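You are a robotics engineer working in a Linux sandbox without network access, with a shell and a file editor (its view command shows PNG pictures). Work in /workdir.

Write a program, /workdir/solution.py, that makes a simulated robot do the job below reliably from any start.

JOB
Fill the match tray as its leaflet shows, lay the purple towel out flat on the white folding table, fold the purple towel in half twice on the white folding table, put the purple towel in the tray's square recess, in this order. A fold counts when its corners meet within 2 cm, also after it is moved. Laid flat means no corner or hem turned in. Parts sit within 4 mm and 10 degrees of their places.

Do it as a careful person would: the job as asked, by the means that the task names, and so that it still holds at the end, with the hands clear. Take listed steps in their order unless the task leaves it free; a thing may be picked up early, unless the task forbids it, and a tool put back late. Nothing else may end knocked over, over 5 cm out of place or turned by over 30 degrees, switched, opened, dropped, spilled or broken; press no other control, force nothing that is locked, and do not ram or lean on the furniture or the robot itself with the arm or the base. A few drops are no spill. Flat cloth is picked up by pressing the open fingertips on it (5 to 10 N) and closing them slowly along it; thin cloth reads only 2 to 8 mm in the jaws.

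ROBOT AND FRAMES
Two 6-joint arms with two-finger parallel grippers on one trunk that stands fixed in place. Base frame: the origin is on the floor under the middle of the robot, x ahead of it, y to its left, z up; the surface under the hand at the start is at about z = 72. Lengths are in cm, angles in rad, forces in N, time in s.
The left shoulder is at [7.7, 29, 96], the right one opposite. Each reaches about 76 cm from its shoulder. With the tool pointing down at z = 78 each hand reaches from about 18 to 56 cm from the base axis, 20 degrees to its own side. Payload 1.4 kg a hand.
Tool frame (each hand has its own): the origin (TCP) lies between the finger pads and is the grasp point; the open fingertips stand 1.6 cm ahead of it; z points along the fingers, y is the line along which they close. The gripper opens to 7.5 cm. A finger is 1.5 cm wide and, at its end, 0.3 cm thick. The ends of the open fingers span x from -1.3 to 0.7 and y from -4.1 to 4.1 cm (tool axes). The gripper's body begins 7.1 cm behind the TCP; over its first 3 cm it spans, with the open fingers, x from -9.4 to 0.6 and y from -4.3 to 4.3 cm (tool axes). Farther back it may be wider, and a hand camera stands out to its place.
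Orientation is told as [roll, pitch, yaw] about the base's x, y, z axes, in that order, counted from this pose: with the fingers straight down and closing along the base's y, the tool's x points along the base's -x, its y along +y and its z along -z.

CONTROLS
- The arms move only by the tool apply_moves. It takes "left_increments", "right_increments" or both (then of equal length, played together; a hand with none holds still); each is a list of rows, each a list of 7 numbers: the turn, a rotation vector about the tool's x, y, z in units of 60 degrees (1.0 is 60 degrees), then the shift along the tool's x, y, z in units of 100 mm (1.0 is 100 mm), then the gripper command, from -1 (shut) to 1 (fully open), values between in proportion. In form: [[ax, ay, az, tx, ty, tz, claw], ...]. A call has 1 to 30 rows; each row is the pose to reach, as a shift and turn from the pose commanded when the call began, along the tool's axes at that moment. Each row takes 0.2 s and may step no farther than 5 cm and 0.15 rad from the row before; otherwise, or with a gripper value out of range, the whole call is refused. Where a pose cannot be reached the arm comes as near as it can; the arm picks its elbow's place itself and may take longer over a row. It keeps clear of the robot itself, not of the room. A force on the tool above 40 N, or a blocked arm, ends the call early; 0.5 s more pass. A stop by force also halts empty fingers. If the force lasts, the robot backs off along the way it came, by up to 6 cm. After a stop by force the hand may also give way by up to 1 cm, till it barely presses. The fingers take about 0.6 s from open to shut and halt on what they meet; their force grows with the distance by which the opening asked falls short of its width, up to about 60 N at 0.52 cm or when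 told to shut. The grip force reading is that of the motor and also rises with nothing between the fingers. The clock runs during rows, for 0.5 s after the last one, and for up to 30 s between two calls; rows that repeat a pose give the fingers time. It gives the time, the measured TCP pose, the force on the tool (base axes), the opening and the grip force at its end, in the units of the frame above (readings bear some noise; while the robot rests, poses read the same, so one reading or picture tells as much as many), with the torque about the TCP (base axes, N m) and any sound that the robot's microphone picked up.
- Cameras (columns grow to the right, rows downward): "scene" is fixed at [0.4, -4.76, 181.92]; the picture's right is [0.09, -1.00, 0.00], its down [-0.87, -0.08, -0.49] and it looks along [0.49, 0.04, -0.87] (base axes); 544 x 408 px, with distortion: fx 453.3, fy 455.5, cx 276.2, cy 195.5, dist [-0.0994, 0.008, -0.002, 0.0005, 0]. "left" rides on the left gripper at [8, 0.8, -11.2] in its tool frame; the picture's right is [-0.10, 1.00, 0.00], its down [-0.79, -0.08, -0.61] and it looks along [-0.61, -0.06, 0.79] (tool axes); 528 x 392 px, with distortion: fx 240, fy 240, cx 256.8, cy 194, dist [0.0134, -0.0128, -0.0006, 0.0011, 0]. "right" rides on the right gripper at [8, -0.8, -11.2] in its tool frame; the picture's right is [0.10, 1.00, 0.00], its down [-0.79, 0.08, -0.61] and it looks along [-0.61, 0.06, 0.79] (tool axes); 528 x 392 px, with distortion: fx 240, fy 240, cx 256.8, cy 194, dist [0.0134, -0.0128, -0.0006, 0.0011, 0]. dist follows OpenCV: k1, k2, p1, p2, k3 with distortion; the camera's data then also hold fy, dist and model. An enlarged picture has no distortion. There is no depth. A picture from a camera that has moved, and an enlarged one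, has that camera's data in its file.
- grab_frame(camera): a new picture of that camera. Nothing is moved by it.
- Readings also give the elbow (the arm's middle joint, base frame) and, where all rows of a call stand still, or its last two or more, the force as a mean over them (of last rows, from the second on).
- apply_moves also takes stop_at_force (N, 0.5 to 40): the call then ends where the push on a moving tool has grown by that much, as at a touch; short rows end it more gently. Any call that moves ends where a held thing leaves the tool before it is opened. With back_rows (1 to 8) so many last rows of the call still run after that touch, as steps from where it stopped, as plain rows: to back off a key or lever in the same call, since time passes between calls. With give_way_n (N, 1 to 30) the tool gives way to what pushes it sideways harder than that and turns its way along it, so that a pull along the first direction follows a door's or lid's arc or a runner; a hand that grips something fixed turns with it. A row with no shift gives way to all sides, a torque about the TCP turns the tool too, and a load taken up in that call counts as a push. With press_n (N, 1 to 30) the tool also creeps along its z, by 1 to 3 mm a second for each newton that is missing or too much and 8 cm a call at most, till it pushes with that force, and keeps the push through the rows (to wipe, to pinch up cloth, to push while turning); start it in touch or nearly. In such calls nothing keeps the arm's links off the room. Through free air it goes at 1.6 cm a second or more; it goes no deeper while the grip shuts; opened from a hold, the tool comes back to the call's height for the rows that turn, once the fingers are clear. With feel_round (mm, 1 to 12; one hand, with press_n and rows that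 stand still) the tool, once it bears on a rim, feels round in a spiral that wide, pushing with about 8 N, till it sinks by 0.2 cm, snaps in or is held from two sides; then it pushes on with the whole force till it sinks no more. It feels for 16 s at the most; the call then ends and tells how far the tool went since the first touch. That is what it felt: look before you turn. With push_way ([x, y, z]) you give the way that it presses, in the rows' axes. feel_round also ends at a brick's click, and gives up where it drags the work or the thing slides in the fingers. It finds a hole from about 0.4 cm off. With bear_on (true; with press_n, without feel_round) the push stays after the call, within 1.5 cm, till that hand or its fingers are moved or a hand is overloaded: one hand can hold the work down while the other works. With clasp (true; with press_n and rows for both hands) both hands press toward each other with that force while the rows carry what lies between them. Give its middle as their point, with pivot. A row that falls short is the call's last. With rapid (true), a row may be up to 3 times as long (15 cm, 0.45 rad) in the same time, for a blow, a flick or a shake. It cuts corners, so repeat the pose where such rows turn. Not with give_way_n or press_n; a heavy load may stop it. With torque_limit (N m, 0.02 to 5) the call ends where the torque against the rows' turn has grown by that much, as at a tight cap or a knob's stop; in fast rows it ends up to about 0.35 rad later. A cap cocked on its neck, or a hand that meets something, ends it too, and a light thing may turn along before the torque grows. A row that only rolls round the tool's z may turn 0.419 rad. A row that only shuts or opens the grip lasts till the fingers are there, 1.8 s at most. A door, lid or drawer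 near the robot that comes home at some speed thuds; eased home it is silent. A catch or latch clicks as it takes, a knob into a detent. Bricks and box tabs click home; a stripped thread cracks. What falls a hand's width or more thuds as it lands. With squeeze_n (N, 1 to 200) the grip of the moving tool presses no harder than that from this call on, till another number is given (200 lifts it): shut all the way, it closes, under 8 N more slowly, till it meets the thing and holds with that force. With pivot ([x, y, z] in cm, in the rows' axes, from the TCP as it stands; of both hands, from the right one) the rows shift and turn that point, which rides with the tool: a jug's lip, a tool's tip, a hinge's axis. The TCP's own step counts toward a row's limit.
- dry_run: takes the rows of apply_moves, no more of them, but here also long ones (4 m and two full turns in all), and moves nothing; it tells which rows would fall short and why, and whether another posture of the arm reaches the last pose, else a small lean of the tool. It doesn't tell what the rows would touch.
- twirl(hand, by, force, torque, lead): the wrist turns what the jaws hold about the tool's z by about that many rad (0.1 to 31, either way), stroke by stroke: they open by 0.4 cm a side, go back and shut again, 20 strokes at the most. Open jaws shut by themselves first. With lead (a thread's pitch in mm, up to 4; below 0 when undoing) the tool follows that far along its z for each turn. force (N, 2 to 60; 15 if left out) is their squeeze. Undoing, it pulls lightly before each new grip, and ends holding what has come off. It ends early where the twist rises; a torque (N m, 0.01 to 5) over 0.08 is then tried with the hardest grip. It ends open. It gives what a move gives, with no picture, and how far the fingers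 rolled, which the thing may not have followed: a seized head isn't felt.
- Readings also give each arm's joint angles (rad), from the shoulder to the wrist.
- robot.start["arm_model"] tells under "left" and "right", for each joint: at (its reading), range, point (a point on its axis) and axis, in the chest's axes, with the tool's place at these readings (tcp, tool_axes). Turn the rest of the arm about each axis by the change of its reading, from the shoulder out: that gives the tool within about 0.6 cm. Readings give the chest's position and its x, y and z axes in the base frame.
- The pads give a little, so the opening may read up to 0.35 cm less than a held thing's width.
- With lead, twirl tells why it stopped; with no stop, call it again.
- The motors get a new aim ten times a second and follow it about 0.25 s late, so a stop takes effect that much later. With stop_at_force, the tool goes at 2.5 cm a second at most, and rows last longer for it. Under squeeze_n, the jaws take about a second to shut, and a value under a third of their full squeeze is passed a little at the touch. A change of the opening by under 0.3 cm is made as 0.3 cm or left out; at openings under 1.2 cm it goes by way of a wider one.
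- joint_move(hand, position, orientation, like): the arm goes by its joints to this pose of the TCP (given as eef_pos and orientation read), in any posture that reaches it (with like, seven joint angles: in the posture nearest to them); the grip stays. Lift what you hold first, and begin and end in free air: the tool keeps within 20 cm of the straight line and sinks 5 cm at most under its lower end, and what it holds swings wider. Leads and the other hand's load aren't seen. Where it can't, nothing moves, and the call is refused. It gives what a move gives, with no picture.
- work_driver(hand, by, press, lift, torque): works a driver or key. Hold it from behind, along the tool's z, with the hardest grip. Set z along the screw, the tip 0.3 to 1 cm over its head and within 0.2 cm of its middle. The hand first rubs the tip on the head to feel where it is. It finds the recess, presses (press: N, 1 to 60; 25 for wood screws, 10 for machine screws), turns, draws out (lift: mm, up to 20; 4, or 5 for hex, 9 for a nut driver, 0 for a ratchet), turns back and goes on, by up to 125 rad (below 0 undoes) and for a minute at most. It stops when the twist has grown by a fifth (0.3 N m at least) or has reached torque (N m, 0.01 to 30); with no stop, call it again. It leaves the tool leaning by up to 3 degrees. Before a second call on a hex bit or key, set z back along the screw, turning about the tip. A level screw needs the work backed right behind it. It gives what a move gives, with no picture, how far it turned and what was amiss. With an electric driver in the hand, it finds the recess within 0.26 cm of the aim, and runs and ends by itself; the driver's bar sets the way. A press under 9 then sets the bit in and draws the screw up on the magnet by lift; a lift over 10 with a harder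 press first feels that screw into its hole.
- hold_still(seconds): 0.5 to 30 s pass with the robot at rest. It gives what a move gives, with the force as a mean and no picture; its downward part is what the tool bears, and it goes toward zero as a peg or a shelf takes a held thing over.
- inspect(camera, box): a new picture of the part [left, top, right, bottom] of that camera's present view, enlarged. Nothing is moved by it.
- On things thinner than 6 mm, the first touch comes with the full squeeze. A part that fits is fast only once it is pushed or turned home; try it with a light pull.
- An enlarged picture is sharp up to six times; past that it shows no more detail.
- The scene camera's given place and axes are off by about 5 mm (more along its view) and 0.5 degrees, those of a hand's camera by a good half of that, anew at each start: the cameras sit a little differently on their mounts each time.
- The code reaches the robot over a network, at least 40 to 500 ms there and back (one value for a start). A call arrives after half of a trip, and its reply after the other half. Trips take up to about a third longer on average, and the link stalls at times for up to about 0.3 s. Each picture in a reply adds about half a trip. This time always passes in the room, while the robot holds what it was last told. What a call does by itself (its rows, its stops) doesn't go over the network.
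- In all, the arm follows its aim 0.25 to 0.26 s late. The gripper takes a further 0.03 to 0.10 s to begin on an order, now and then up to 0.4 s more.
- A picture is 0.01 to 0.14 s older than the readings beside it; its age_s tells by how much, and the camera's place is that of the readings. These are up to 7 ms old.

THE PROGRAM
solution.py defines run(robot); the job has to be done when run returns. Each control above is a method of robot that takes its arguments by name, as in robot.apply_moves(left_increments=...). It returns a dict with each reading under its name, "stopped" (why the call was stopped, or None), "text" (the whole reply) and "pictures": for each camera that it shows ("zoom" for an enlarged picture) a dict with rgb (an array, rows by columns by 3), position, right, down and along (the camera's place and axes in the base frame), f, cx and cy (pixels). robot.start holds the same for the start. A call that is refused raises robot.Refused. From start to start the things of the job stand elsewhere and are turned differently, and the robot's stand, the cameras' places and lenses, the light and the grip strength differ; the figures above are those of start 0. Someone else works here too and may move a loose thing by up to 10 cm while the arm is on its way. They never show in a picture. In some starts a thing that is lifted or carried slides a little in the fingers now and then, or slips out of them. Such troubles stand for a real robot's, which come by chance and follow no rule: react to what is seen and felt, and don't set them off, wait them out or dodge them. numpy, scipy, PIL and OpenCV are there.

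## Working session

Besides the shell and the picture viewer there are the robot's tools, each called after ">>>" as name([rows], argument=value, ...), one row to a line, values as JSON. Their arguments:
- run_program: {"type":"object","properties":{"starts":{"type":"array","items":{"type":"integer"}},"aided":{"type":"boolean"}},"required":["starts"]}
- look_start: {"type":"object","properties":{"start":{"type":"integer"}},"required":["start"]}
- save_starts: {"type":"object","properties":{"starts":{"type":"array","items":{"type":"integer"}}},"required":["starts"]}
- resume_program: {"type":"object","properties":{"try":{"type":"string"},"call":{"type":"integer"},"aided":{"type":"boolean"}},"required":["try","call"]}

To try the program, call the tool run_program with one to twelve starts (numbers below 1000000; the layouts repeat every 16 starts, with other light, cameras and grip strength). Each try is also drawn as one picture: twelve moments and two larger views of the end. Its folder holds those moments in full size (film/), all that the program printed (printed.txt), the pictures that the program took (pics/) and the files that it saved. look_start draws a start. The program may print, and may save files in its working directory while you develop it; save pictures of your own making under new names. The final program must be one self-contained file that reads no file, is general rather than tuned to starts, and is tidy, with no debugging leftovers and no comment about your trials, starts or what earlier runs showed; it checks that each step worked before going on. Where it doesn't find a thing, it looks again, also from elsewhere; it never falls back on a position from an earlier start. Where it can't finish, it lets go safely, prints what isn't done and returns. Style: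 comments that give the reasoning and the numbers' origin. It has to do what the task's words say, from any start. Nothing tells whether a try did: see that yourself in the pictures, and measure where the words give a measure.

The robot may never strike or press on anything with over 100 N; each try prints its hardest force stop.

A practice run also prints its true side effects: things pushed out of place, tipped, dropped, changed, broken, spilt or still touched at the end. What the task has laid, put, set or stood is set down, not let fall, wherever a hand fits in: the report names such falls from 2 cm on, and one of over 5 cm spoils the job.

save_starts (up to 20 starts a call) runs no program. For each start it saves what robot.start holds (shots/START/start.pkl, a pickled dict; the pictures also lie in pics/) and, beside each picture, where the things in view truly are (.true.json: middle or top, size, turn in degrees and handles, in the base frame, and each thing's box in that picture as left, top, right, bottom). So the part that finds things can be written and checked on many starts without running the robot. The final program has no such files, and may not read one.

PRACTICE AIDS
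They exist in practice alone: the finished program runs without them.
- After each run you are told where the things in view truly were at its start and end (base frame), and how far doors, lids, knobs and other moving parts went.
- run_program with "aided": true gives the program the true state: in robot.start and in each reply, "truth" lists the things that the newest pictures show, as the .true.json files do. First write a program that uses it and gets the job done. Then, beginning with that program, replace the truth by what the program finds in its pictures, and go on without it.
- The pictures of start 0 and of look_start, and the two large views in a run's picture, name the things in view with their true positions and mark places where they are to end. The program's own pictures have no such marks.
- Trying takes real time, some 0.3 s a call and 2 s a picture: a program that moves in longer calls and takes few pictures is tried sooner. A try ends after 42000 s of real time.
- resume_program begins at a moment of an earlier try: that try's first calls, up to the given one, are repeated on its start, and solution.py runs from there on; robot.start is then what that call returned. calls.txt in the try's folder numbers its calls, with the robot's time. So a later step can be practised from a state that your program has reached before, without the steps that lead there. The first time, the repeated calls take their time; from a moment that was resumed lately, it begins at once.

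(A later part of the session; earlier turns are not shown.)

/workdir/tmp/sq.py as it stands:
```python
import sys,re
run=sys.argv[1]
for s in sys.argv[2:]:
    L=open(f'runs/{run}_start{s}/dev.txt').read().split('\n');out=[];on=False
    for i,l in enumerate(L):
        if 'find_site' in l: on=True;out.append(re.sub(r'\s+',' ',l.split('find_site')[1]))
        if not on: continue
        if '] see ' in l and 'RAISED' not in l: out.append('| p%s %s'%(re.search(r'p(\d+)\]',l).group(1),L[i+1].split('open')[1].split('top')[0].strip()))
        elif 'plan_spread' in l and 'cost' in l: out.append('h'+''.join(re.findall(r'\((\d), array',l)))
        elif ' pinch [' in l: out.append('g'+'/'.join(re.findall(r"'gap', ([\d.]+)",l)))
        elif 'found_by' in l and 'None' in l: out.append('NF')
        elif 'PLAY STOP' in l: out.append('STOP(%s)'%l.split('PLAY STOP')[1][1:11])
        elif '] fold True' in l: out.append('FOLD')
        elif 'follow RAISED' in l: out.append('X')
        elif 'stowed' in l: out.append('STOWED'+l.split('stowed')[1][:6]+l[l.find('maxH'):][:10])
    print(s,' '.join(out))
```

>>> run_program(starts=[96,97,99,101,103,104,105,106,107,108,110,111], aided=true)

```text
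start 96: the program ran to its end; ended at 631 s after 407 calls; force stops 0; side effects: none; picture: runs/024_start96/film.png
truly, at the start (base frame, cm): red match ball middle [26.0, -6.0, 75.8], turned -90.0 degrees; yellow match ball middle [34.0, -6.0, 75.8], turned -90.0 degrees; white match ball middle [45.7, -13.1, 75.1], turned 39.0 degrees; blue match chalk middle [39.4, 4.0, 73.3], turned 36.0 degrees; green match chalk middle [32.9, 8.9, 73.3], turned 24.0 degrees; sand shot timer middle [45.0, 11.8, 74.5], turned -7.0 degrees; capped tip pick middle [35.3, -14.7, 74.1], turned 19.0 degrees; round tip shaper middle [51.2, 8.2, 73.5], turned -161.0 degrees; purple towel middle [57.7, -1.8, 74.1], its own corners [[52.9, -2.4, 72.4], [56.5, -10.9, 72.5], [62.8, -9.4, 72.3], [62.6, 9.3, 72.8]], 36% lying open; white folding table top [54.0, 30.0, 72.0], turned -90.0 degrees; tray's square recess top [33.0, -29.9, 72.4], turned -90.0 degrees; wooden match tray middle [39.5, -29.9, 72.9], turned -90.0 degrees; black ball rest middle [34.0, -6.0, 72.6], turned -90.0 degrees; match tray leaflet middle [78.1, -19.8, 85.3], turned -91.0 degrees
truly, at the end (base frame, cm): red match ball middle [46.3, -29.9, 75.9], turned 154.0 degrees; yellow match ball middle [46.3, -36.9, 75.9], turned 166.0 degrees; white match ball middle [46.3, -22.9, 75.9], turned 26.0 degrees; blue match chalk middle [53.2, -21.3, 73.7], turned 90.0 degrees; green match chalk middle [53.3, -25.7, 73.7], turned 91.0 degrees; sand shot timer middle [53.2, -30.0, 74.9], turned -4.0 degrees; capped tip pick middle [53.2, -34.0, 74.5], turned -70.0 degrees; round tip shaper middle [53.3, -38.1, 73.9], turned -133.0 degrees; purple towel middle [33.6, -28.6, 73.6], its own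 corners [[26.8, -22.8, 73.5], [29.4, -20.7, 73.6], [28.3, -21.7, 72.8], [27.2, -24.0, 74.4]], 29% lying open; white folding table top [54.0, 30.0, 72.0], turned -90.0 degrees; tray's square recess top [33.0, -29.9, 72.4], turned -90.0 degrees; green t-shirt middle [36.9, 62.0, 75.5], its own corners (two of the hem, then the upper outer ends) [[28.8, 62.5, 72.2], [36.4, 64.3, 72.1], [38.5, 52.2, 72.1], [30.8, 69.3, 72.3]], the middle of its top edge [46.1, 56.7, 72.2], 17% lying open; wooden match tray middle [39.5, -29.9, 72.9], turned -90.0 degrees
The job is done.
maxH 3.97 max3 4.05

start 97: the program ran to its end; ended at 766 s after 421 calls; force stops 0; side effects: none; picture: runs/024_start97/film.png
truly, at the start (base frame, cm): red match ball middle [29.0, -11.8, 75.8], turned -89.0 degrees; yellow match ball middle [37.0, -11.7, 75.8], turned -89.0 degrees; white match ball middle [42.1, 8.8, 75.1], turned -98.0 degrees; blue match chalk middle [28.1, 1.2, 73.3], turned -21.0 degrees; green match chalk middle [31.2, -20.7, 73.3], turned -73.0 degrees; sand shot timer middle [22.7, -18.2, 74.5], turned 144.0 degrees; capped tip pick middle [49.0, -20.1, 74.1], turned -7.0 degrees; round tip shaper middle [39.4, -1.2, 73.5], turned -28.0 degrees; purple towel middle [57.8, -1.1, 73.9], its own corners [[51.2, -2.5, 72.5], [53.2, -11.8, 72.3], [59.5, -9.4, 73.4], [64.9, 8.4, 72.6]], 35% lying open; white folding table top [54.0, 25.0, 72.0], turned -90.0 degrees; tray's square recess top [33.0, -34.9, 72.4], turned -90.0 degrees; black ball rest middle [37.0, -11.7, 72.6], turned -89.0 degrees; wooden match tray middle [39.5, -34.9, 72.9], turned -90.0 degrees
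truly, at the end (base frame, cm): red match ball middle [46.3, -34.9, 75.9], turned -179.0 degrees; yellow match ball middle [46.3, -41.9, 75.9], turned -178.0 degrees; white match ball middle [46.3, -27.9, 75.9], turned -143.0 degrees; blue match chalk middle [53.2, -26.3, 73.7], turned -90.0 degrees; green match chalk middle [53.2, -30.9, 73.7], turned -90.0 degrees; sand shot timer middle [53.3, -35.2, 74.9], turned 9.0 degrees; capped tip pick middle [53.3, -39.0, 74.5], turned -99.0 degrees; round tip shaper middle [53.2, -43.3, 73.9], turned 2.0 degrees; purple towel middle [33.3, 16.5, 73.3], its own corners [[27.3, 22.4, 73.9], [25.9, 21.6, 72.7], [28.3, 23.2, 72.8], [27.6, 22.0, 72.3]], 28% lying open; white folding table top [54.0, 25.0, 72.0], turned -90.0 degrees; tray's square recess top [33.0, -34.9, 72.4], turned -90.0 degrees; green t-shirt middle [36.9, 57.0, 75.5], its own corners (two of the hem, then the upper outer ends) [[28.8, 57.5, 72.2], [36.4, 59.3, 72.1], [38.5, 47.2, 72.1], [30.8, 64.3, 72.3]], the middle of its top edge [46.1, 51.7, 72.2], 17% lying open; wooden match tray middle [39.5, -34.9, 72.9], turned -90.0 degrees
Stopped, because the towel would not stay folded. Not done: put it in the recess.
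maxH 2.88 max3 2.89

start 99: the program ran to its end; ended at 981 s after 443 calls; force stops 0; side effects: none; picture: runs/024_start99/film.png
truly, at the start (base frame, cm): red match ball middle [21.0, 4.0, 75.8], turned -90.0 degrees; yellow match ball middle [29.0, 4.0, 75.8], turned -90.0 degrees; white match ball middle [26.0, 20.7, 75.1], turned 10.0 degrees; blue match chalk middle [17.5, -4.0, 73.3], turned -117.0 degrees; green match chalk middle [56.3, -2.7, 73.3], turned -47.0 degrees; sand shot timer middle [56.0, 22.7, 74.5], turned -58.0 degrees; capped tip pick middle [22.6, -2.6, 74.1], turned 118.0 degrees; round tip shaper middle [36.6, 11.9, 73.5], turned 70.0 degrees; purple towel middle [54.8, 10.0, 73.9], its own corners [[48.2, 9.1, 72.3], [53.5, 2.0, 72.4], [57.9, 1.8, 72.6], [60.2, 23.8, 72.8]], 39% lying open; white folding table top [49.0, 40.0, 72.0], turned -90.0 degrees; tray's square recess top [28.0, -19.9, 72.4], turned -90.0 degrees; black ball rest middle [29.0, 4.0, 72.6], turned -90.0 degrees; wooden match tray middle [34.5, -19.9, 72.9], turned -90.0 degrees
truly, at the end (base frame, cm): red match ball middle [41.3, -19.9, 75.9], turned -16.0 degrees; yellow match ball middle [41.3, -26.9, 75.9], turned 152.0 degrees; white match ball middle [41.3, -12.9, 75.9], turned -36.0 degrees; blue match chalk middle [48.4, -11.5, 73.7], turned -90.0 degrees; green match chalk middle [48.2, -15.7, 73.7], turned 0.0 degrees; sand shot timer middle [48.2, -20.0, 74.9], turned -12.0 degrees; capped tip pick middle [48.3, -24.1, 74.5], turned -32.0 degrees; round tip shaper middle [48.4, -28.2, 73.9], turned -49.0 degrees; purple towel middle [26.1, 39.1, 73.1], its own corners [[14.5, 40.7, 73.6], [36.5, 29.4, 72.3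], [25.2, 47.6, 72.9], [20.5, 49.8, 72.3]], 44% lying open; white folding table top [49.0, 40.0, 72.0], turned -90.0 degrees; tray's square recess top [28.0, -19.9, 72.4], turned -90.0 degrees; green t-shirt middle [31.9, 72.0, 75.5], its own corners (two of the hem, then the upper outer ends) [[23.8, 72.5, 72.2], [31.4, 74.3, 72.1], [33.5, 62.2, 72.1], [25.8, 79.3, 72.3]], the middle of its top edge [41.1, 66.7, 72.2], 17% lying open
Stopped, because the towel would not lie flat. Not done: lay the towel flat, fold it in half, fold it in half again, put it in the recess.
maxH 25.93 max3 25.93

start 101: the program ran to its end; ended at 2045 s after 882 calls; force stops 0; side effects: none; picture: runs/024_start101/film.png
truly, at the start (base frame, cm): red match ball middle [21.0, -11.0, 75.8], turned -90.0 degrees; yellow match ball middle [28.7, -18.0, 75.1], turned 3.0 degrees; white match ball middle [43.7, -10.0, 75.1], turned -14.0 degrees; blue match chalk middle [18.2, 7.3, 73.3], turned -127.0 degrees; green match chalk middle [24.4, -0.5, 73.3], turned 61.0 degrees; sand shot timer middle [35.4, -17.7, 74.5], turned -98.0 degrees; capped tip pick middle [30.8, 1.4, 74.1], turned 61.0 degrees; round tip shaper middle [42.4, -18.8, 73.5], turned -80.0 degrees; purple towel middle [53.7, -7.1, 73.9], its own corners [[48.2, -7.6, 72.4], [53.3, -16.6, 72.5], [58.4, -14.7, 72.3], [57.6, 4.3, 72.8]], 36% lying open; white folding table top [49.0, 25.0, 72.0], turned -90.0 degrees; tray's square recess top [28.0, -34.9, 72.4], turned -90.0 degrees; black ball rest middle [29.0, -11.0, 72.6], turned -90.0 degrees; wooden match tray middle [34.5, -34.9, 72.9], turned -90.0 degrees
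truly, at the end (base frame, cm): red match ball middle [41.3, -34.9, 75.9], turned 178.0 degrees; yellow match ball middle [41.3, -41.9, 75.9], turned -102.0 degrees; white match ball middle [41.3, -27.9, 75.9], turned -52.0 degrees; blue match chalk middle [48.4, -26.5, 73.7], turned -90.0 degrees; green match chalk middle [48.4, -30.8, 73.7], turned -91.0 degrees; sand shot timer middle [48.3, -35.1, 74.9], turned -156.0 degrees; capped tip pick middle [31.0, 3.4, 72.8], turned -8.0 degrees; round tip shaper middle [42.4, -18.8, 73.5], turned -80.0 degrees; purple towel middle [53.7, -7.1, 73.9], its own corners [[48.2, -7.6, 72.4], [53.3, -16.6, 72.5], [58.4, -14.7, 72.3], [57.6, 4.3, 72.8]], 36% lying open; white folding table top [49.0, 25.0, 72.0], turned -90.0 degrees; tray's square recess top [28.0, -34.9, 72.4], turned -90.0 degrees; green t-shirt middle [31.9, 57.0, 75.5], its own corners (two of the hem, then the upper outer ends) [[23.8, 57.5, 72.2], [31.4, 59.3, 72.1], [33.5, 47.2, 72.1], [25.8, 64.3, 72.3]], the middle of its top edge [41.1, 51.7, 72.2], 17% lying open; wooden match tray middle [34.5, -34.9, 72.9], turned -90.0 degrees; folded green t-shirt middle [32.3, 86.5, 75.1], turned -89.0 degrees; folded green t-shirt middle [33.2, 85.8, 73.0], turned -91.0 degrees
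Stopped, because the pick is not in its place. Not done: fill the tray, lay the towel flat, fold it in half, fold it in half again, put it in the recess.
maxH 21.34 max3 21.34

start 103: the program ran to its end; ended at 728 s after 426 calls; force stops 0; side effects: none; picture: runs/024_start103/film.png
truly, at the start (base frame, cm): red match ball middle [19.5, -10.2, 75.8], turned -101.0 degrees; yellow match ball middle [27.3, -11.8, 75.8], turned -101.0 degrees; white match ball middle [19.6, 4.1, 75.1], turned 173.0 degrees; blue match chalk middle [41.7, 7.5, 73.3], turned -148.0 degrees; green match chalk middle [33.3, 8.0, 73.3], turned -46.0 degrees; sand shot timer middle [34.0, -0.4, 74.5], turned -110.0 degrees; capped tip pick middle [32.7, -19.8, 74.1], turned -4.0 degrees; round tip shaper middle [43.6, -13.3, 73.5], turned 27.0 degrees; purple towel middle [54.4, -3.6, 73.7], its own corners [[48.4, -4.5, 72.3], [53.3, -12.3, 72.4], [59.7, -11.2, 72.4], [58.3, 10.3, 72.8]], 43% lying open; white folding table top [49.0, 25.0, 72.0], turned -90.0 degrees; tray's square recess top [28.0, -34.9, 72.4], turned -90.0 degrees; black ball rest middle [27.3, -11.8, 72.6], turned -101.0 degrees; wooden match tray middle [34.5, -34.9, 72.9], turned -90.0 degrees
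truly, at the end (base frame, cm): red match ball middle [41.3, -34.9, 75.9], turned -174.0 degrees; yellow match ball middle [41.3, -41.9, 75.9], turned -163.0 degrees; white match ball middle [41.3, -27.9, 75.9], turned -151.0 degrees; blue match chalk middle [48.3, -26.4, 73.7], turned -90.0 degrees; green match chalk middle [48.4, -30.8, 73.7], turned 180.0 degrees; sand shot timer middle [48.2, -35.2, 74.9], turned 159.0 degrees; capped tip pick middle [48.2, -39.1, 74.5], turned -79.0 degrees; round tip shaper middle [48.2, -43.3, 73.9], turned -64.0 degrees; purple towel middle [25.3, -33.5, 73.6], its own corners [[18.7, -28.2, 74.0], [18.5, -32.0, 75.3], [17.3, -30.4, 74.9], [18.9, -27.7, 74.5]], 28% lying open; white folding table top [49.0, 25.0, 72.0], turned -90.0 degrees; tray's square recess top [28.0, -34.9, 72.4], turned -90.0 degrees; green t-shirt middle [31.9, 57.0, 75.5], its own corners (two of the hem, then the upper outer ends) [[23.8, 57.5, 72.2], [31.4, 59.3, 72.1], [33.5, 47.2, 72.1], [25.8, 64.3, 72.3]], the middle of its top edge [41.1, 51.7, 72.2], 17% lying open; wooden match tray middle [34.5, -34.9, 72.9], turned -90.0 degrees; folded green t-shirt middle [32.3, 86.5, 75.1], turned -89.0 degrees; folded green t-shirt middle [33.2, 85.8, 73.0], turned -91.0 degrees
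Stopped, because the recess is out of reach. Not done: put it in the recess.
maxH 4.32 max3 4.39

start 104: the program ran to its end; ended at 890 s after 465 calls; force stops 0; side effects: none; picture: runs/024_start104/film.png
truly, at the start (base frame, cm): red match ball middle [21.0, -11.0, 75.8], turned -90.0 degrees; yellow match ball middle [35.6, -18.1, 75.1], turned 35.0 degrees; white match ball middle [46.0, 11.0, 75.1], turned 67.0 degrees; blue match chalk middle [52.7, -17.9, 73.3], turned -174.0 degrees; green match chalk middle [25.4, 9.2, 73.3], turned 116.0 degrees; sand shot timer middle [45.8, -19.7, 74.5], turned -12.0 degrees; capped tip pick middle [25.2, -18.6, 74.1], turned -94.0 degrees; round tip shaper middle [36.6, 6.8, 73.5], turned -158.0 degrees; purple towel middle [52.7, -6.8, 74.1], its own corners [[47.9, -7.4, 72.4], [51.5, -15.9, 72.5], [57.8, -14.4, 72.3], [57.6, 4.3, 72.8]], 36% lying open; white folding table top [49.0, 25.0, 72.0], turned -90.0 degrees; tray's square recess top [28.0, -34.9, 72.4], turned -90.0 degrees; black ball rest middle [29.0, -11.0, 72.6], turned -90.0 degrees; wooden match tray middle [34.5, -34.9, 72.9], turned -90.0 degrees
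truly, at the end (base frame, cm): red match ball middle [41.3, -34.9, 75.9], turned -164.0 degrees; yellow match ball middle [41.3, -41.9, 75.9], turned -40.0 degrees; white match ball middle [41.3, -27.9, 75.9], turned 22.0 degrees; blue match chalk middle [48.2, -26.3, 73.7], turned 179.0 degrees; green match chalk middle [48.3, -30.7, 73.7], turned 89.0 degrees; sand shot timer middle [48.3, -35.2, 74.9], turned -88.0 degrees; capped tip pick middle [48.2, -39.1, 74.5], turned 146.0 degrees; round tip shaper middle [48.2, -43.1, 73.9], turned 109.0 degrees; purple towel middle [33.5, 10.7, 72.9], its own corners [[22.9, 18.8, 74.1], [29.9, -3.8, 72.3], [45.2, 4.1, 72.8], [25.2, 17.6, 73.8]], 56% lying open; white folding table top [49.0, 25.0, 72.0], turned -90.0 degrees; tray's square recess top [28.0, -34.9, 72.4], turned -90.0 degrees; green t-shirt middle [31.9, 57.0, 75.5], its own corners (two of the hem, then the upper outer ends) [[23.8, 57.5, 72.2], [31.4, 59.3, 72.1], [33.5, 47.2, 72.1], [25.8, 64.3, 72.3]], the middle of its top edge [41.1, 51.7, 72.2], 17% lying open; wooden match tray middle [34.5, -34.9, 72.9], turned -90.0 degrees; folded green t-shirt middle [32.3, 86.5, 75.1], turned -89.0 degrees; folded green t-shirt middle [33.2, 85.8, 73.0], turned -91.0 degrees
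Stopped, because the towel would not lie flat. Not done: lay the towel flat, fold it in half, fold it in half again, put it in the recess.
maxH 26.71 max3 26.74

start 105: the program ran to its end; ended at 565 s after 326 calls; force stops 0; side effects: none; picture: runs/024_start105/film.png
truly, at the start (base frame, cm): red match ball middle [24.0, -3.4, 75.8], turned -90.0 degrees; yellow match ball middle [32.0, -3.4, 75.8], turned -90.0 degrees; white match ball middle [40.0, -3.3, 75.8], turned -90.0 degrees; blue match chalk middle [26.5, -10.1, 73.3], turned -87.0 degrees; green match chalk middle [36.9, -14.8, 73.3], turned 81.0 degrees; sand shot timer middle [49.4, 9.6, 74.5], turned 91.0 degrees; capped tip pick middle [33.2, 3.6, 74.1], turned -157.0 degrees; round tip shaper middle [59.8, -11.4, 73.5], turned -91.0 degrees; purple towel middle [57.7, -1.8, 74.1], its own corners [[52.9, -2.4, 72.4], [56.5, -10.9, 72.5], [62.8, -9.4, 72.3], [62.6, 9.3, 72.8]], 36% lying open; white folding table top [54.0, 30.0, 72.0], turned -90.0 degrees; tray's square recess top [33.0, -29.9, 72.4], turned -90.0 degrees; black ball rest middle [32.0, -3.4, 72.6], turned -90.0 degrees; wooden match tray middle [39.5, -29.9, 72.9], turned -90.0 degrees
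truly, at the end (base frame, cm): red match ball middle [46.3, -29.9, 75.9], turned -150.0 degrees; yellow match ball middle [46.3, -36.9, 75.9], turned 165.0 degrees; white match ball middle [46.3, -22.9, 75.9], turned -122.0 degrees; blue match chalk middle [53.3, -21.3, 73.7], turned 179.0 degrees; green match chalk middle [53.2, -25.9, 73.7], turned 180.0 degrees; sand shot timer middle [53.2, -30.1, 74.9], turned 0.0 degrees; capped tip pick middle [53.2, -34.0, 74.5], turned -112.0 degrees; round tip shaper middle [53.4, -38.2, 73.9], turned -31.0 degrees; purple towel middle [32.6, -29.3, 73.6], its own corners [[26.6, -23.0, 72.7], [27.4, -23.8, 75.1], [27.0, -22.5, 73.9], [27.1, -22.6, 73.1]], 25% lying open; white folding table top [54.0, 30.0, 72.0], turned -90.0 degrees; tray's square recess top [33.0, -29.9, 72.4], turned -90.0 degrees; green t-shirt middle [36.9, 62.0, 75.5], its own corners (two of the hem, then the upper outer ends) [[28.8, 62.5, 72.2], [36.4, 64.3, 72.1], [38.5, 52.2, 72.1], [30.8, 69.3, 72.3]], the middle of its top edge [46.1, 56.7, 72.2], 17% lying open; wooden match tray middle [39.5, -29.9, 72.9], turned -90.0 degrees
The job is done.
maxH 1.36 max3 2.65

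start 106: the program ran to its end; ended at 774 s after 418 calls; force stops 0; side effects: none; picture: runs/024_start106/film.png
truly, at the start (base frame, cm): red match ball middle [24.1, -6.3, 75.8], turned -92.0 degrees; yellow match ball middle [41.2, 13.2, 75.1], turned -19.0 degrees; white match ball middle [37.2, 3.1, 75.1], turned -73.0 degrees; blue match chalk middle [23.8, -16.4, 73.3], turned -79.0 degrees; green match chalk middle [33.2, -16.3, 73.3], turned -79.0 degrees; sand shot timer middle [49.9, -14.5, 74.5], turned -73.0 degrees; capped tip pick middle [28.6, -14.6, 74.1], turned 87.0 degrees; round tip shaper middle [48.2, -7.0, 73.5], turned -84.0 degrees; purple towel middle [58.7, 3.3, 73.8], its own corners [[52.2, 2.7, 72.4], [57.7, -4.5, 72.4], [62.7, -4.2, 72.3], [64.5, 16.2, 72.7]], 39% lying open; white folding table top [54.0, 30.0, 72.0], turned -90.0 degrees; tray's square recess top [33.0, -29.9, 72.4], turned -90.0 degrees; black ball rest middle [32.1, -6.6, 72.6], turned -92.0 degrees; wooden match tray middle [39.5, -29.9, 72.9], turned -90.0 degrees; match tray leaflet middle [77.7, -20.5, 85.3], turned -89.0 degrees
truly, at the end (base frame, cm): red match ball middle [46.3, -29.9, 75.9], turned 133.0 degrees; yellow match ball middle [46.3, -36.9, 75.9], turned -122.0 degrees; white match ball middle [46.3, -22.9, 75.9], turned -104.0 degrees; blue match chalk middle [53.3, -21.3, 73.7], turned 180.0 degrees; green match chalk middle [53.3, -25.8, 73.7], turned 90.0 degrees; sand shot timer middle [53.4, -30.0, 74.9], turned -44.0 degrees; capped tip pick middle [53.2, -33.9, 74.5], turned 132.0 degrees; round tip shaper middle [53.3, -38.3, 73.9], turned -25.0 degrees; purple towel middle [31.9, -29.7, 73.6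], its own corners [[26.5, -22.5, 73.9], [26.9, -22.7, 73.3], [26.2, -23.3, 72.8], [26.5, -23.9, 75.2]], 26% lying open; white folding table top [54.0, 30.0, 72.0], turned -90.0 degrees; tray's square recess top [33.0, -29.9, 72.4], turned -90.0 degrees; green t-shirt middle [36.9, 62.0, 75.5], its own corners (two of the hem, then the upper outer ends) [[28.8, 62.5, 72.2], [36.4, 64.3, 72.1], [38.5, 52.2, 72.1], [30.8, 69.3, 72.3]], the middle of its top edge [46.1, 56.7, 72.2], 17% lying open; wooden match tray middle [39.5, -29.9, 72.9], turned -90.0 degrees
The job is done.
maxH 1.40 max3 2.49

start 107: the program ran to its end; ended at 835 s after 464 calls; force stops 0; side effects: none; picture: runs/024_start107/film.png
truly, at the start (base frame, cm): red match ball middle [20.1, 3.1, 75.8], turned -91.0 degrees; yellow match ball middle [28.1, 3.0, 75.8], turned -91.0 degrees; white match ball middle [36.1, 2.8, 75.8], turned -91.0 degrees; blue match chalk middle [41.7, 13.4, 73.3], turned -37.0 degrees; green match chalk middle [21.9, -3.7, 73.3], turned -94.0 degrees; sand shot timer middle [31.4, -3.3, 74.5], turned -92.0 degrees; capped tip pick middle [50.8, -6.1, 74.1], turned -13.0 degrees; round tip shaper middle [43.6, 0.2, 73.5], turned -72.0 degrees; purple towel middle [54.0, 11.7, 73.9], its own corners [[48.3, 11.2, 72.4], [53.5, 3.4, 72.4], [59.7, 4.6, 72.3], [58.1, 24.6, 72.8]], 41% lying open; white folding table top [49.0, 40.0, 72.0], turned -90.0 degrees; tray's square recess top [28.0, -19.9, 72.4], turned -90.0 degrees; black ball rest middle [28.1, 3.0, 72.6], turned -91.0 degrees; wooden match tray middle [34.5, -19.9, 72.9], turned -90.0 degrees
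truly, at the end (base frame, cm): red match ball middle [41.3, -19.9, 75.9], turned 14.0 degrees; yellow match ball middle [41.3, -26.9, 75.9], turned -136.0 degrees; white match ball middle [41.3, -12.9, 75.9], turned -105.0 degrees; blue match chalk middle [48.3, -11.5, 73.7], turned -1.0 degrees; green match chalk middle [48.3, -15.9, 73.7], turned -91.0 degrees; sand shot timer middle [48.4, -20.0, 74.9], turned -75.0 degrees; capped tip pick middle [48.3, -24.0, 74.5], turned 45.0 degrees; round tip shaper middle [48.3, -28.3, 73.9], turned -162.0 degrees; purple towel middle [24.4, -19.2, 73.8], its own corners [[17.3, -18.9, 76.5], [16.5, -17.5, 75.6], [17.2, -15.4, 75.3], [16.3, -16.0, 75.1]], 27% lying open; white folding table top [49.0, 40.0, 72.0], turned -90.0 degrees; tray's square recess top [28.0, -19.9, 72.4], turned -90.0 degrees; green t-shirt middle [31.9, 72.0, 75.5], its own corners (two of the hem, then the upper outer ends) [[23.8, 72.5, 72.2], [31.4, 74.3, 72.1], [33.5, 62.2, 72.1], [25.8, 79.3, 72.3]], the middle of its top edge [41.1, 66.7, 72.2], 17% lying open
Stopped, because the towel would not stay folded. Not done: put it in the recess.
maxH 3.50 max3 3.70

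start 108: the program ran to its end; ended at 784 s after 396 calls; force stops 0; side effects: none; picture: runs/024_start108/film.png
truly, at the start (base frame, cm): red match ball middle [19.7, -15.6, 75.8], turned -89.0 degrees; yellow match ball middle [36.2, -4.8, 75.1], turned -25.0 degrees; white match ball middle [44.0, -18.5, 75.1], turned -142.0 degrees; blue match chalk middle [45.8, -25.3, 73.3], turned 113.0 degrees; green match chalk middle [26.3, -23.4, 73.3], turned -165.0 degrees; sand shot timer middle [31.3, -22.9, 74.5], turned 16.0 degrees; capped tip pick middle [24.4, 0.0, 74.1], turned -43.0 degrees; round tip shaper middle [54.4, -26.1, 73.5], turned -79.0 degrees; purple towel middle [53.2, -11.8, 74.0], its own corners [[47.9, -12.4, 72.4], [52.5, -21.3, 72.5], [57.7, -19.5, 72.3], [57.6, -0.7, 72.8]], 36% lying open; white folding table top [49.0, 20.0, 72.0], turned -90.0 degrees; tray's square recess top [28.0, -39.9, 72.4], turned -90.0 degrees; black ball rest middle [27.7, -15.5, 72.6], turned -89.0 degrees; wooden match tray middle [34.5, -39.9, 72.9], turned -90.0 degrees
truly, at the end (base frame, cm): red match ball middle [41.3, -39.9, 75.9], turned 180.0 degrees; yellow match ball middle [41.3, -46.9, 75.9], turned -130.0 degrees; white match ball middle [41.3, -32.9, 75.9], turned -157.0 degrees; blue match chalk middle [48.2, -31.4, 73.7], turned 90.0 degrees; green match chalk middle [48.3, -35.9, 73.7], turned -180.0 degrees; sand shot timer middle [48.2, -40.2, 74.9], turned -43.0 degrees; capped tip pick middle [48.2, -44.1, 74.5], turned -178.0 degrees; round tip shaper middle [48.2, -48.3, 73.9], turned -155.0 degrees; purple towel middle [34.7, 7.2, 73.5], its own corners [[28.0, -4.3, 72.4], [43.6, 14.4, 72.3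], [43.6, 17.5, 74.8], [25.1, 1.6, 73.7]], 31% lying open; white folding table top [49.0, 20.0, 72.0], turned -90.0 degrees; tray's square recess top [28.0, -39.9, 72.4], turned -90.0 degrees; green t-shirt middle [31.9, 52.0, 75.5], its own corners (two of the hem, then the upper outer ends) [[23.8, 52.5, 72.2], [31.4, 54.3, 72.1], [33.5, 42.2, 72.1], [25.8, 59.3, 72.3]], the middle of its top edge [41.1, 46.7, 72.2], 17% lying open; wooden match tray middle [34.5, -39.9, 72.9], turned -90.0 degrees; folded green t-shirt middle [32.3, 81.5, 75.1], turned -89.0 degrees; folded green t-shirt middle [33.2, 80.8, 73.0], turned -91.0 degrees
Stopped, because the towel would not lie flat. Not done: lay the towel flat, fold it in half, fold it in half again, put it in the recess.
maxH 26.81 max3 26.91

start 110: the program ran to its end; ended at 611 s after 364 calls; force stops 0; side effects: none; picture: runs/024_start110/film.png
truly, at the start (base frame, cm): red match ball middle [25.8, -6.2, 75.8], turned -91.0 degrees; yellow match ball middle [31.8, 10.3, 75.1], turned 172.0 degrees; white match ball middle [41.8, -6.6, 75.8], turned -91.0 degrees; blue match chalk middle [36.6, 1.8, 73.3], turned 53.0 degrees; green match chalk middle [28.7, -13.5, 73.3], turned -35.0 degrees; sand shot timer middle [51.8, -15.1, 74.5], turned 147.0 degrees; capped tip pick middle [41.8, 6.4, 74.1], turned -138.0 degrees; round tip shaper middle [22.9, -15.4, 73.5], turned -80.0 degrees; purple towel middle [59.9, -3.4, 73.9], its own corners [[53.7, -4.0, 72.3], [58.5, -11.6, 72.3], [62.0, -11.4, 72.9], [65.7, 10.0, 72.8]], 39% lying open; white folding table top [54.0, 30.0, 72.0], turned -90.0 degrees; tray's square recess top [33.0, -29.9, 72.4], turned -90.0 degrees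; wooden match tray middle [39.5, -29.9, 72.9], turned -90.0 degrees; black ball rest middle [33.8, -6.4, 72.6], turned -91.0 degrees; match tray leaflet middle [78.1, -17.4, 85.3], turned -92.0 degrees
truly, at the end (base frame, cm): red match ball middle [46.3, -29.9, 75.9], turned 149.0 degrees; yellow match ball middle [46.3, -36.9, 75.9], turned 52.0 degrees; white match ball middle [46.3, -22.9, 75.9], turned -106.0 degrees; blue match chalk middle [53.2, -21.3, 73.7], turned 0.0 degrees; green match chalk middle [53.3, -25.8, 73.7], turned 0.0 degrees; sand shot timer middle [53.4, -30.0, 74.9], turned 178.0 degrees; capped tip pick middle [53.3, -34.0, 74.5], turned 178.0 degrees; round tip shaper middle [53.2, -38.2, 73.9], turned 114.0 degrees; purple towel middle [32.1, -28.6, 73.6], its own corners [[25.0, -24.2, 74.2], [25.7, -22.8, 73.3], [27.5, -21.8, 73.3], [26.6, -21.3, 73.1]], 28% lying open; white folding table top [54.0, 30.0, 72.0], turned -90.0 degrees; tray's square recess top [33.0, -29.9, 72.4], turned -90.0 degrees; green t-shirt middle [36.9, 62.0, 75.5], its own corners (two of the hem, then the upper outer ends) [[28.8, 62.5, 72.2], [36.4, 64.3, 72.1], [38.5, 52.2, 72.1], [30.8, 69.3, 72.3]], the middle of its top edge [46.1, 56.7, 72.2], 17% lying open; wooden match tray middle [39.5, -29.9, 72.9], turned -90.0 degrees
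The job is done.
maxH 3.47 max3 3.58

start 111: the program ran to its end; ended at 909 s after 470 calls; force stops 0; side effects: none; picture: runs/024_start111/film.png
truly, at the start (base frame, cm): red match ball middle [28.2, -12.6, 75.8], turned -92.0 degrees; yellow match ball middle [36.1, -12.9, 75.8], turned -92.0 degrees; white match ball middle [44.1, -13.1, 75.8], turned -92.0 degrees; blue match chalk middle [35.9, -20.1, 73.3], turned 113.0 degrees; green match chalk middle [51.2, 3.0, 73.3], turned -68.0 degrees; sand shot timer middle [59.7, -17.0, 74.5], turned -166.0 degrees; capped tip pick middle [38.8, 10.9, 74.1], turned 68.0 degrees; round tip shaper middle [37.3, -1.6, 73.5], turned -13.0 degrees; purple towel middle [57.7, -6.8, 74.1], its own corners [[52.9, -7.4, 72.4], [56.5, -15.9, 72.5], [62.8, -14.4, 72.3], [62.6, 4.3, 72.8]], 36% lying open; white folding table top [54.0, 25.0, 72.0], turned -90.0 degrees; tray's square recess top [33.0, -34.9, 72.4], turned -90.0 degrees; black ball rest middle [36.1, -12.9, 72.6], turned -92.0 degrees; wooden match tray middle [39.5, -34.9, 72.9], turned -90.0 degrees
truly, at the end (base frame, cm): red match ball middle [46.3, -34.9, 75.9], turned 163.0 degrees; yellow match ball middle [46.3, -41.9, 75.9], turned 179.0 degrees; white match ball middle [46.3, -27.9, 75.9], turned -120.0 degrees; blue match chalk middle [53.2, -26.3, 73.7], turned 90.0 degrees; green match chalk middle [53.2, -30.7, 73.7], turned 0.0 degrees; sand shot timer middle [53.2, -35.1, 74.9], turned 134.0 degrees; capped tip pick middle [53.2, -39.0, 74.5], turned -51.0 degrees; round tip shaper middle [53.3, -43.2, 73.9], turned 179.0 degrees; purple towel middle [43.8, 12.0, 73.3], its own corners [[40.0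, 22.3, 72.6], [36.1, 2.7, 72.9], [46.0, 2.6, 72.3], [46.2, 21.8, 73.1]], 46% lying open; white folding table top [54.0, 25.0, 72.0], turned -90.0 degrees; tray's square recess top [33.0, -34.9, 72.4], turned -90.0 degrees; green t-shirt middle [36.9, 57.0, 75.5], its own corners (two of the hem, then the upper outer ends) [[28.8, 57.5, 72.2], [36.4, 59.3, 72.1], [38.5, 47.2, 72.1], [30.8, 64.3, 72.3]], the middle of its top edge [46.1, 51.7, 72.2], 17% lying open; wooden match tray middle [39.5, -34.9, 72.9], turned -90.0 degrees
Stopped, because the towel would not lie flat. Not done: lay the towel flat, fold it in half, fold it in half again, put it in the recess.
maxH 21.61 max3 21.61
```

```bash
cd /workdir; S="96 97 99 101 103 104 105 106 107 108 110 111"; python3 tmp/sq.py 024 $S; python3 tmp/fo.py 024 $S
```

```text
96  [41. 14. 72.] -8.0 | p70 0.36 h2 g0.48 | p74 0.53 h22 g0.45/0.39 | p79 0.66 h22 g0.36/0.5 | p84 0.99 g0.45/0.34 FOLD | p94 0.52 g0.7 FOLD | p100 0.28 g0.9 STOWED True maxH 3.97 
97  [40. 9. 72.] 0.0 | p65 0.35 h22 g0.43/0.76 | p70 0.74 h22 | p74 0.74 h21 g0.4/0.47 | p81 0.91 h22 NF NF | p87 0.91 h22 g0.4/0.36 | p92 1.0 g0.43/0.43 FOLD | p103 0.51 g0.76 FOLD | p109 0.28 NF | p113 0.28 NF
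99  [41. 24. 72.] -8.0 | p61 0.39 h22 g0.43/0.41 | p68 0.91 h22 g0.38/0.41 | p73 0.84 h22 g0.43/0.43 | p80 0.94 h21 NF | p86 0.94 h2 g0.43 | p90 0.64 h21 g0.41/0.0 X | p94 0.65 h2 g0.43 | p100 0.44 h22 | p104 0.44 h2 g0.49
101 
103  [40. 9. 72.] 0.0 | p61 0.43 h21 g0.0/0.51 X | p67 0.44 h2 g0.75 | p73 0.61 h21 g0.0/0.24 STOP(stopped in) X | p79 0.62 h2 g0.41 | p85 0.47 h22 g0.48/0.2 | p90 1.0 g0.44/0.41 FOLD | p100 0.53 g0.54 FOLD | p106 0.28 g0.82 STOWED FalsemaxH 4.32  | p114 0.28
104  [40. 9. 72.] 0.0 | p68 0.36 h2 g0.49 | p74 0.53 h21 g0.46/0.61 | p81 0.78 h2 g0.38 | p87 0.63 h22 g0.49/0.32 | p94 0.77 h22 | p98 0.77 h2 g0.49 | p104 0.54 h22 g0.49/0.0 X | p110 0.53 h2 g0.46 | p116 0.56 h21
105  [41. 17. 72.] -8.0 | p60 0.36 h22 g0.38/0.35 | p65 1.0 g0.45/0.38 FOLD | p75 0.52 g0.86 FOLD | p81 0.27 g0.8 STOWED True maxH 1.36 
106  [41. 13. 72.] -8.0 | p62 0.39 h22 g0.46/0.51 | p67 0.78 h22 g0.48/0.46 STOP(stopped in) X | p73 0.65 h21 g0.53/0.53 STOP(fell short) | p80 0.81 h21 g0.46/0.46 | p85 1.0 g0.48/0.46 FOLD | p95 0.52 g0.9 FOLD | p101 0.27 g0.9 STOWED True maxH 1.40 
107  [41. 23. 72.] -8.0 | p63 0.41 h21 g0.0/0.43 STOP(stopped in) X | p69 0.43 h2 g0.36 | p75 0.61 h21 g0.35/0.43 | p80 0.79 h21 g0.36/0.45 | p85 0.84 h21 g0.43/0.49 | p92 0.96 h22 g0.53/0.43 | p97 1.0 g0.43/0.36 FOLD | p107 0.51 g0.68 FOLD | p113 0.27 g0.88 STOWED FalsemaxH 3.50 
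108  [40. 5. 72.] 0.0 | p57 0.36 h2 g0.45 | p61 0.54 h21 g0.47/0.56 | p66 0.85 h22 | p70 0.85 h2 g0.49 | p74 0.76 h22 g0.49/0.53 X STOP(fell short) | p80 0.32 h22 g0.48/0.1 X | p86 0.33 h2 g0.0 X | p91 0.34 h2 g0.42 X | p96 0.3 h22 g0.0/0.42 X
110  [41. 14. 72.] -8.0 | p60 0.39 h22 g0.39/0.72 | p65 0.88 h22 g0.48/0.39 | p72 0.95 h22 g0.46/0.44 | p77 1.0 g0.45/0.41 FOLD | p87 0.52 g0.69 FOLD | p93 0.26 g1.09 STOWED True maxH 3.47 
111  [40. 9. 72.] 0.0 | p65 0.36 h2 g0.47 | p71 0.54 h21 g0.45/0.4 | p76 0.77 h2 g0.45 | p82 0.54 h22 g0.47/0.0 X | p88 0.55 h2 g0.45 | p94 0.61 h21 | p98 0.61 h22 g0.3/0.38 | p103 0.75 h2 g0.45 | p109 0.62 h21 g0.6/0.42
96 fold1 R [-1.8  1.8 -0.3] L [ 0.6  0.6  0.7] moved [ 1.4 -0.8  0.4  0.1]
96   fold2 [ 0.0  0.0  1.7] [-1.6 -0.2  0.9] [ 1.0  1.3  0.8] [ 0.3  0.5  0.1] max 3.00
96   later [ 0.0  0.0  2.1] [-0.5  1.2  1.2] [ 2.0  3.4  1.3] [ 0.9  2.4  0.5] max 3.97
96   later [ 0.0  0.0  2.1] [-0.5  1.2  1.2] [ 2.0  3.4  1.3] [ 0.9  2.4  0.5] max 3.97
97 fold1 R [-1.9  2.5  0.0] L [ 0.6  1.1  1.2] moved [ 0.7 -0.4  0.0 -0.1]
97   fold2 [ 0.0  0.0  1.6] [-1.3 -0.8  0.4] [ 1.0  0.8  0.5] [ 0.4 -0.4  0.0] max 2.88
97   later [ 0.0  0.0  1.6] [-1.3 -0.8  0.4] [ 1.0  0.8  0.5] [ 0.4 -0.4  0.0] max 2.88
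99   later [ 0.0  0.0  1.3] [ 21.7 -11.8   0.0] [ 10.9   6.6   0.6] [ 6.2  9.0  0.0] max 25.93
101   later [ 0.0  0.0  0.1] [ 4.9 -9.1  0.2] [10.0 -7.3  0.0] [  9.7  11.7   0.5] max 21.34
103 fold1 R [-1.8  1.6  0.2] L [ 0.7  0.7  0.3] moved [ 1.0 -0.5  0.3 -0.3]
103   fold2 [ 0.0  0.0  2.5] [-1.6  0.4  1.6] [-0.3  0.2  0.1] [-1.1 -0.5  0.0] max 1.68
103   later [ 0.0  0.0  3.0] [-1.2  1.6  2.6] [ 0.3  4.3  2.2] [ 0.1  3.8  1.7] max 4.31
103   later [ 0.0  0.0  3.0] [-1.2  1.6  2.6] [ 0.3  4.3  2.2] [ 0.1  3.8  1.7] max 4.31
104   later [ 0.0  0.0  0.0] [ 15.2   8.1   0.5] [-4.9 21.3  1.5] [-7.2 22.5  1.8] max 26.65
105 fold1 R [-0.8  1.0  1.0] L [ 0.4  0.4  0.7] moved [ 0.4 -0.0  0.5 -0.0]
105   fold2 [ 0.0  0.0  2.5] [-0.7  1.0  1.2] [-0.7  0.8  0.5] [-1.0  0.4  0.0] max 1.23
105   later [ 0.0  0.0  2.8] [-0.6  1.2  1.6] [-0.5  1.1  0.8] [-1.0  0.7  0.4] max 1.37
105   later [ 0.0  0.0  2.8] [-0.6  1.2  1.6] [-0.5  1.1  0.8] [-1.0  0.7  0.4] max 1.37
106 fold1 R [-0.6  0.4  1.0] L [ 0.4  0.5  0.8] moved [ 0.2  0.1  0.6  0.2]
106   fold2 [ 0.0  0.0  2.5] [ 0.0  1.0  1.2] [ 0.3  0.5  0.6] [-0.2  0.1  0.1] max 1.00
106   later [ 0.0  0.0  2.9] [-0.1  1.4  1.6] [ 0.3  1.2  1.0] [-0.3  0.6  0.5] max 1.40
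106   later [ 0.0  0.0  2.9] [-0.1  1.4  1.6] [ 0.3  1.2  1.0] [-0.3  0.6  0.5] max 1.40
107 fold1 R [-0.7  1.3  1.5] L [ 1.2  0.3  0.5] moved [ 0.8 -0.7  0.3  0.1]
107   fold2 [ 0.0  0.0  2.1] [-0.6  0.1  0.6] [ 0.8  0.5  0.5] [-0.4  0.0  0.1] max 1.51
107   later [ 0.0  0.0  4.2] [-1.0  1.2  3.3] [-0.7  3.4  3.0] [-1.5  2.7  2.8] max 3.50
107   later [ 0.0  0.0  4.2] [-1.0  1.2  3.3] [-0.7  3.4  3.0] [-1.5  2.7  2.8] max 3.50
108   later [ 0.0  0.0  0.1] [ 12.3  21.0   0.0] [ 11.7  24.1   2.5] [-3.9  5.3  1.4] max 26.80
110 fold1 R [-0.3  1.3  1.7] L [ 1.0  0.4  0.4] moved [ 0.6 -0.1  0.6  0.1]
110   fold2 [ 0.0  0.0  1.7] [-0.2  0.3  0.7] [ 1.2  1.1  0.6] [ 0.3  0.8  0.4] max 1.71
110   later [ 0.0  0.0  1.9] [ 0.5  1.5  1.0] [ 2.1  2.8  1.0] [ 1.1  3.1  0.8] max 3.47
110   later [ 0.0  0.0  1.9] [ 0.5  1.5  1.0] [ 2.1  2.8  1.0] [ 1.1  3.1  0.8] max 3.47
111   later [ 0.0  0.0  0.3] [ -0.8 -20.0   0.6] [  9.0 -18.5   0.0] [ 6.2  0.5  0.8] max 21.61
```

```bash
cd /workdir; cat tmp/oc.py; python3 tmp/oc.py "[(24,104,n-1) for n in (68,74,81,87,94,104,110,116)]+[(24,111,n-1) for n in (65,71,76,82,88,94,103,109)]" 4; grep -E "plan_spread|PLAY STOP|RAISED" runs/024_start104/dev.txt | cut -c1-260 | sed 's/array//g' | head -70
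```

```text
exec(open('/workdir/tmp/lib.py').read())
ims=[]
for r,s,n in eval(sys.argv[1]):
    v=load(r,s,n);im=show(v,label=f'{s}/{n} {v.tag}')
    t=v.truth['purple towel']
    for i,c in enumerate(t['own_corners']):
        p=v.project(np.array(c));dots(im,p,(0,255,0),3)
        if abs(p).max()<2000: cv2.putText(im,str(i+1),(int(p[0])+5,int(p[1])),0,.8,(0,0,255),2)
    ims.append(im)
sheet(ims,int(sys.argv[2]))
[ 399.4 1365 p68] plan_spread [(2, ([57.58,  3.82])), (1, ([48.23,  0.51]))] None
[ 399.4 1366 p68] plan_spread [(2, ([57.58,  3.82]))] ['cost', -1.7, 'way', np.float64(-1.0), [('left', (0, 25), (70, 25))]]
[ 447.2 1635 p74] plan_spread [(2, ([53.22, 15.26])), (1, ([43.53, -2.89]))] ['cost', 1.1, 'way', np.float64(1.0), [('left', (-118, 25), (-90, 25)), ('right', (62, 25), (90, 25))]]
[ 518.4 2018 p81] plan_spread [(2, ([53.  , 21.67])), (2, ([27.85, 21.66]))] None
[ 518.4 2018 p81] plan_spread [(2, ([27.85, 21.66]))] ['cost', 6.1, 'way', np.float64(-1.0), [('right', (31, 25), (-240, 25))]]
[ 573.9 2275 p87] plan_spread [(2, ([37.7 , -5.43])), (2, ([23.86,  3.01]))] ['cost', 3.4, 'way', np.float64(-1.0), [('left', (-87, 31), (-115, 31)), ('right', (36, -15), (-45, -15))]]
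[ 655.7 2700 p94] plan_spread [(2, ([28.7 , -0.52])), (2, ([53.88, -0.11]))] None
[ 655.7 2703 p94] plan_spread [(2, ([54.94, 21.64])), (2, ([28.64, 18.77]))] ['cost', 5.3, 'way', np.float64(-1.0), [('left', (-124, -7), (-40, -7)), ('right', (26, 36), (-250, 36))]]
[ 668.5 2737 p94] pinch RAISED Mishap()
[ 668.5 2737 p94] spread RAISED Mishap()
[ 690.2 2807 p98] plan_spread [(2, ([28.58, -0.51])), (2, ([53.84, -0.09]))] None
[ 690.2 2811 p98] plan_spread [(2, ([28.58, -0.51])), (1, ([49.3, -0.4]))] None
[ 690.2 2814 p98] plan_spread [(2, ([54.26,  0.28])), (1, ([33.5 , -0.02]))] None
[ 690.2 2814 p98] plan_spread [(2, ([28.58, -0.51]))] ['cost', 4.0, 'way', np.float64(-1.0), [('left', (0, 10), (-90, 10))]]
[ 755.4 3116 p104] plan_spread [(2, ([51.42, 20.33])), (2, ([25.1 , 21.02]))] ['cost', 8.8, 'way', np.float64(1.0), [('left', (-52, 36), (-120, 18)), ('right', (48, 41), (-30, 31))]]
[ 785.0 3253 p106] follow RAISED Mishap()
[ 785.0 3253 p106] spread RAISED Mishap()
[ 819.6 3352 p110] plan_spread [(2, ([43.02,  2.79])), (1, ([30.56, 10.94]))] None
[ 819.6 3355 p110] plan_spread [(2, ([42.65,  2.3 ])), (1, ([29.37, 10.18]))] None
[ 819.6 3355 p110] plan_spread [(2, ([43.02,  2.79]))] ['cost', -3.3, 'way', np.float64(-1.0), [('right', (-213, 10), (90, 10))]]
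[ 877.6 3582 p116] plan_spread [(2, ([29.86, -3.44])), (1, ([40.92,  2.17]))] None
[ 877.6 3585 p116] plan_spread [(2, ([48.09,  7.65])), (1, ([38.52, 17.  ]))] ['cost', 4.9, 'way', np.float64(1.0), [('left', (-44, 41), (-100, 41)), ('right', (6, 25), (-30, 25))]]
[ 889.9 3607 p116] pinch RAISED Mishap()
[ 889.9 3607 p116] spread RAISED Mishap()
```

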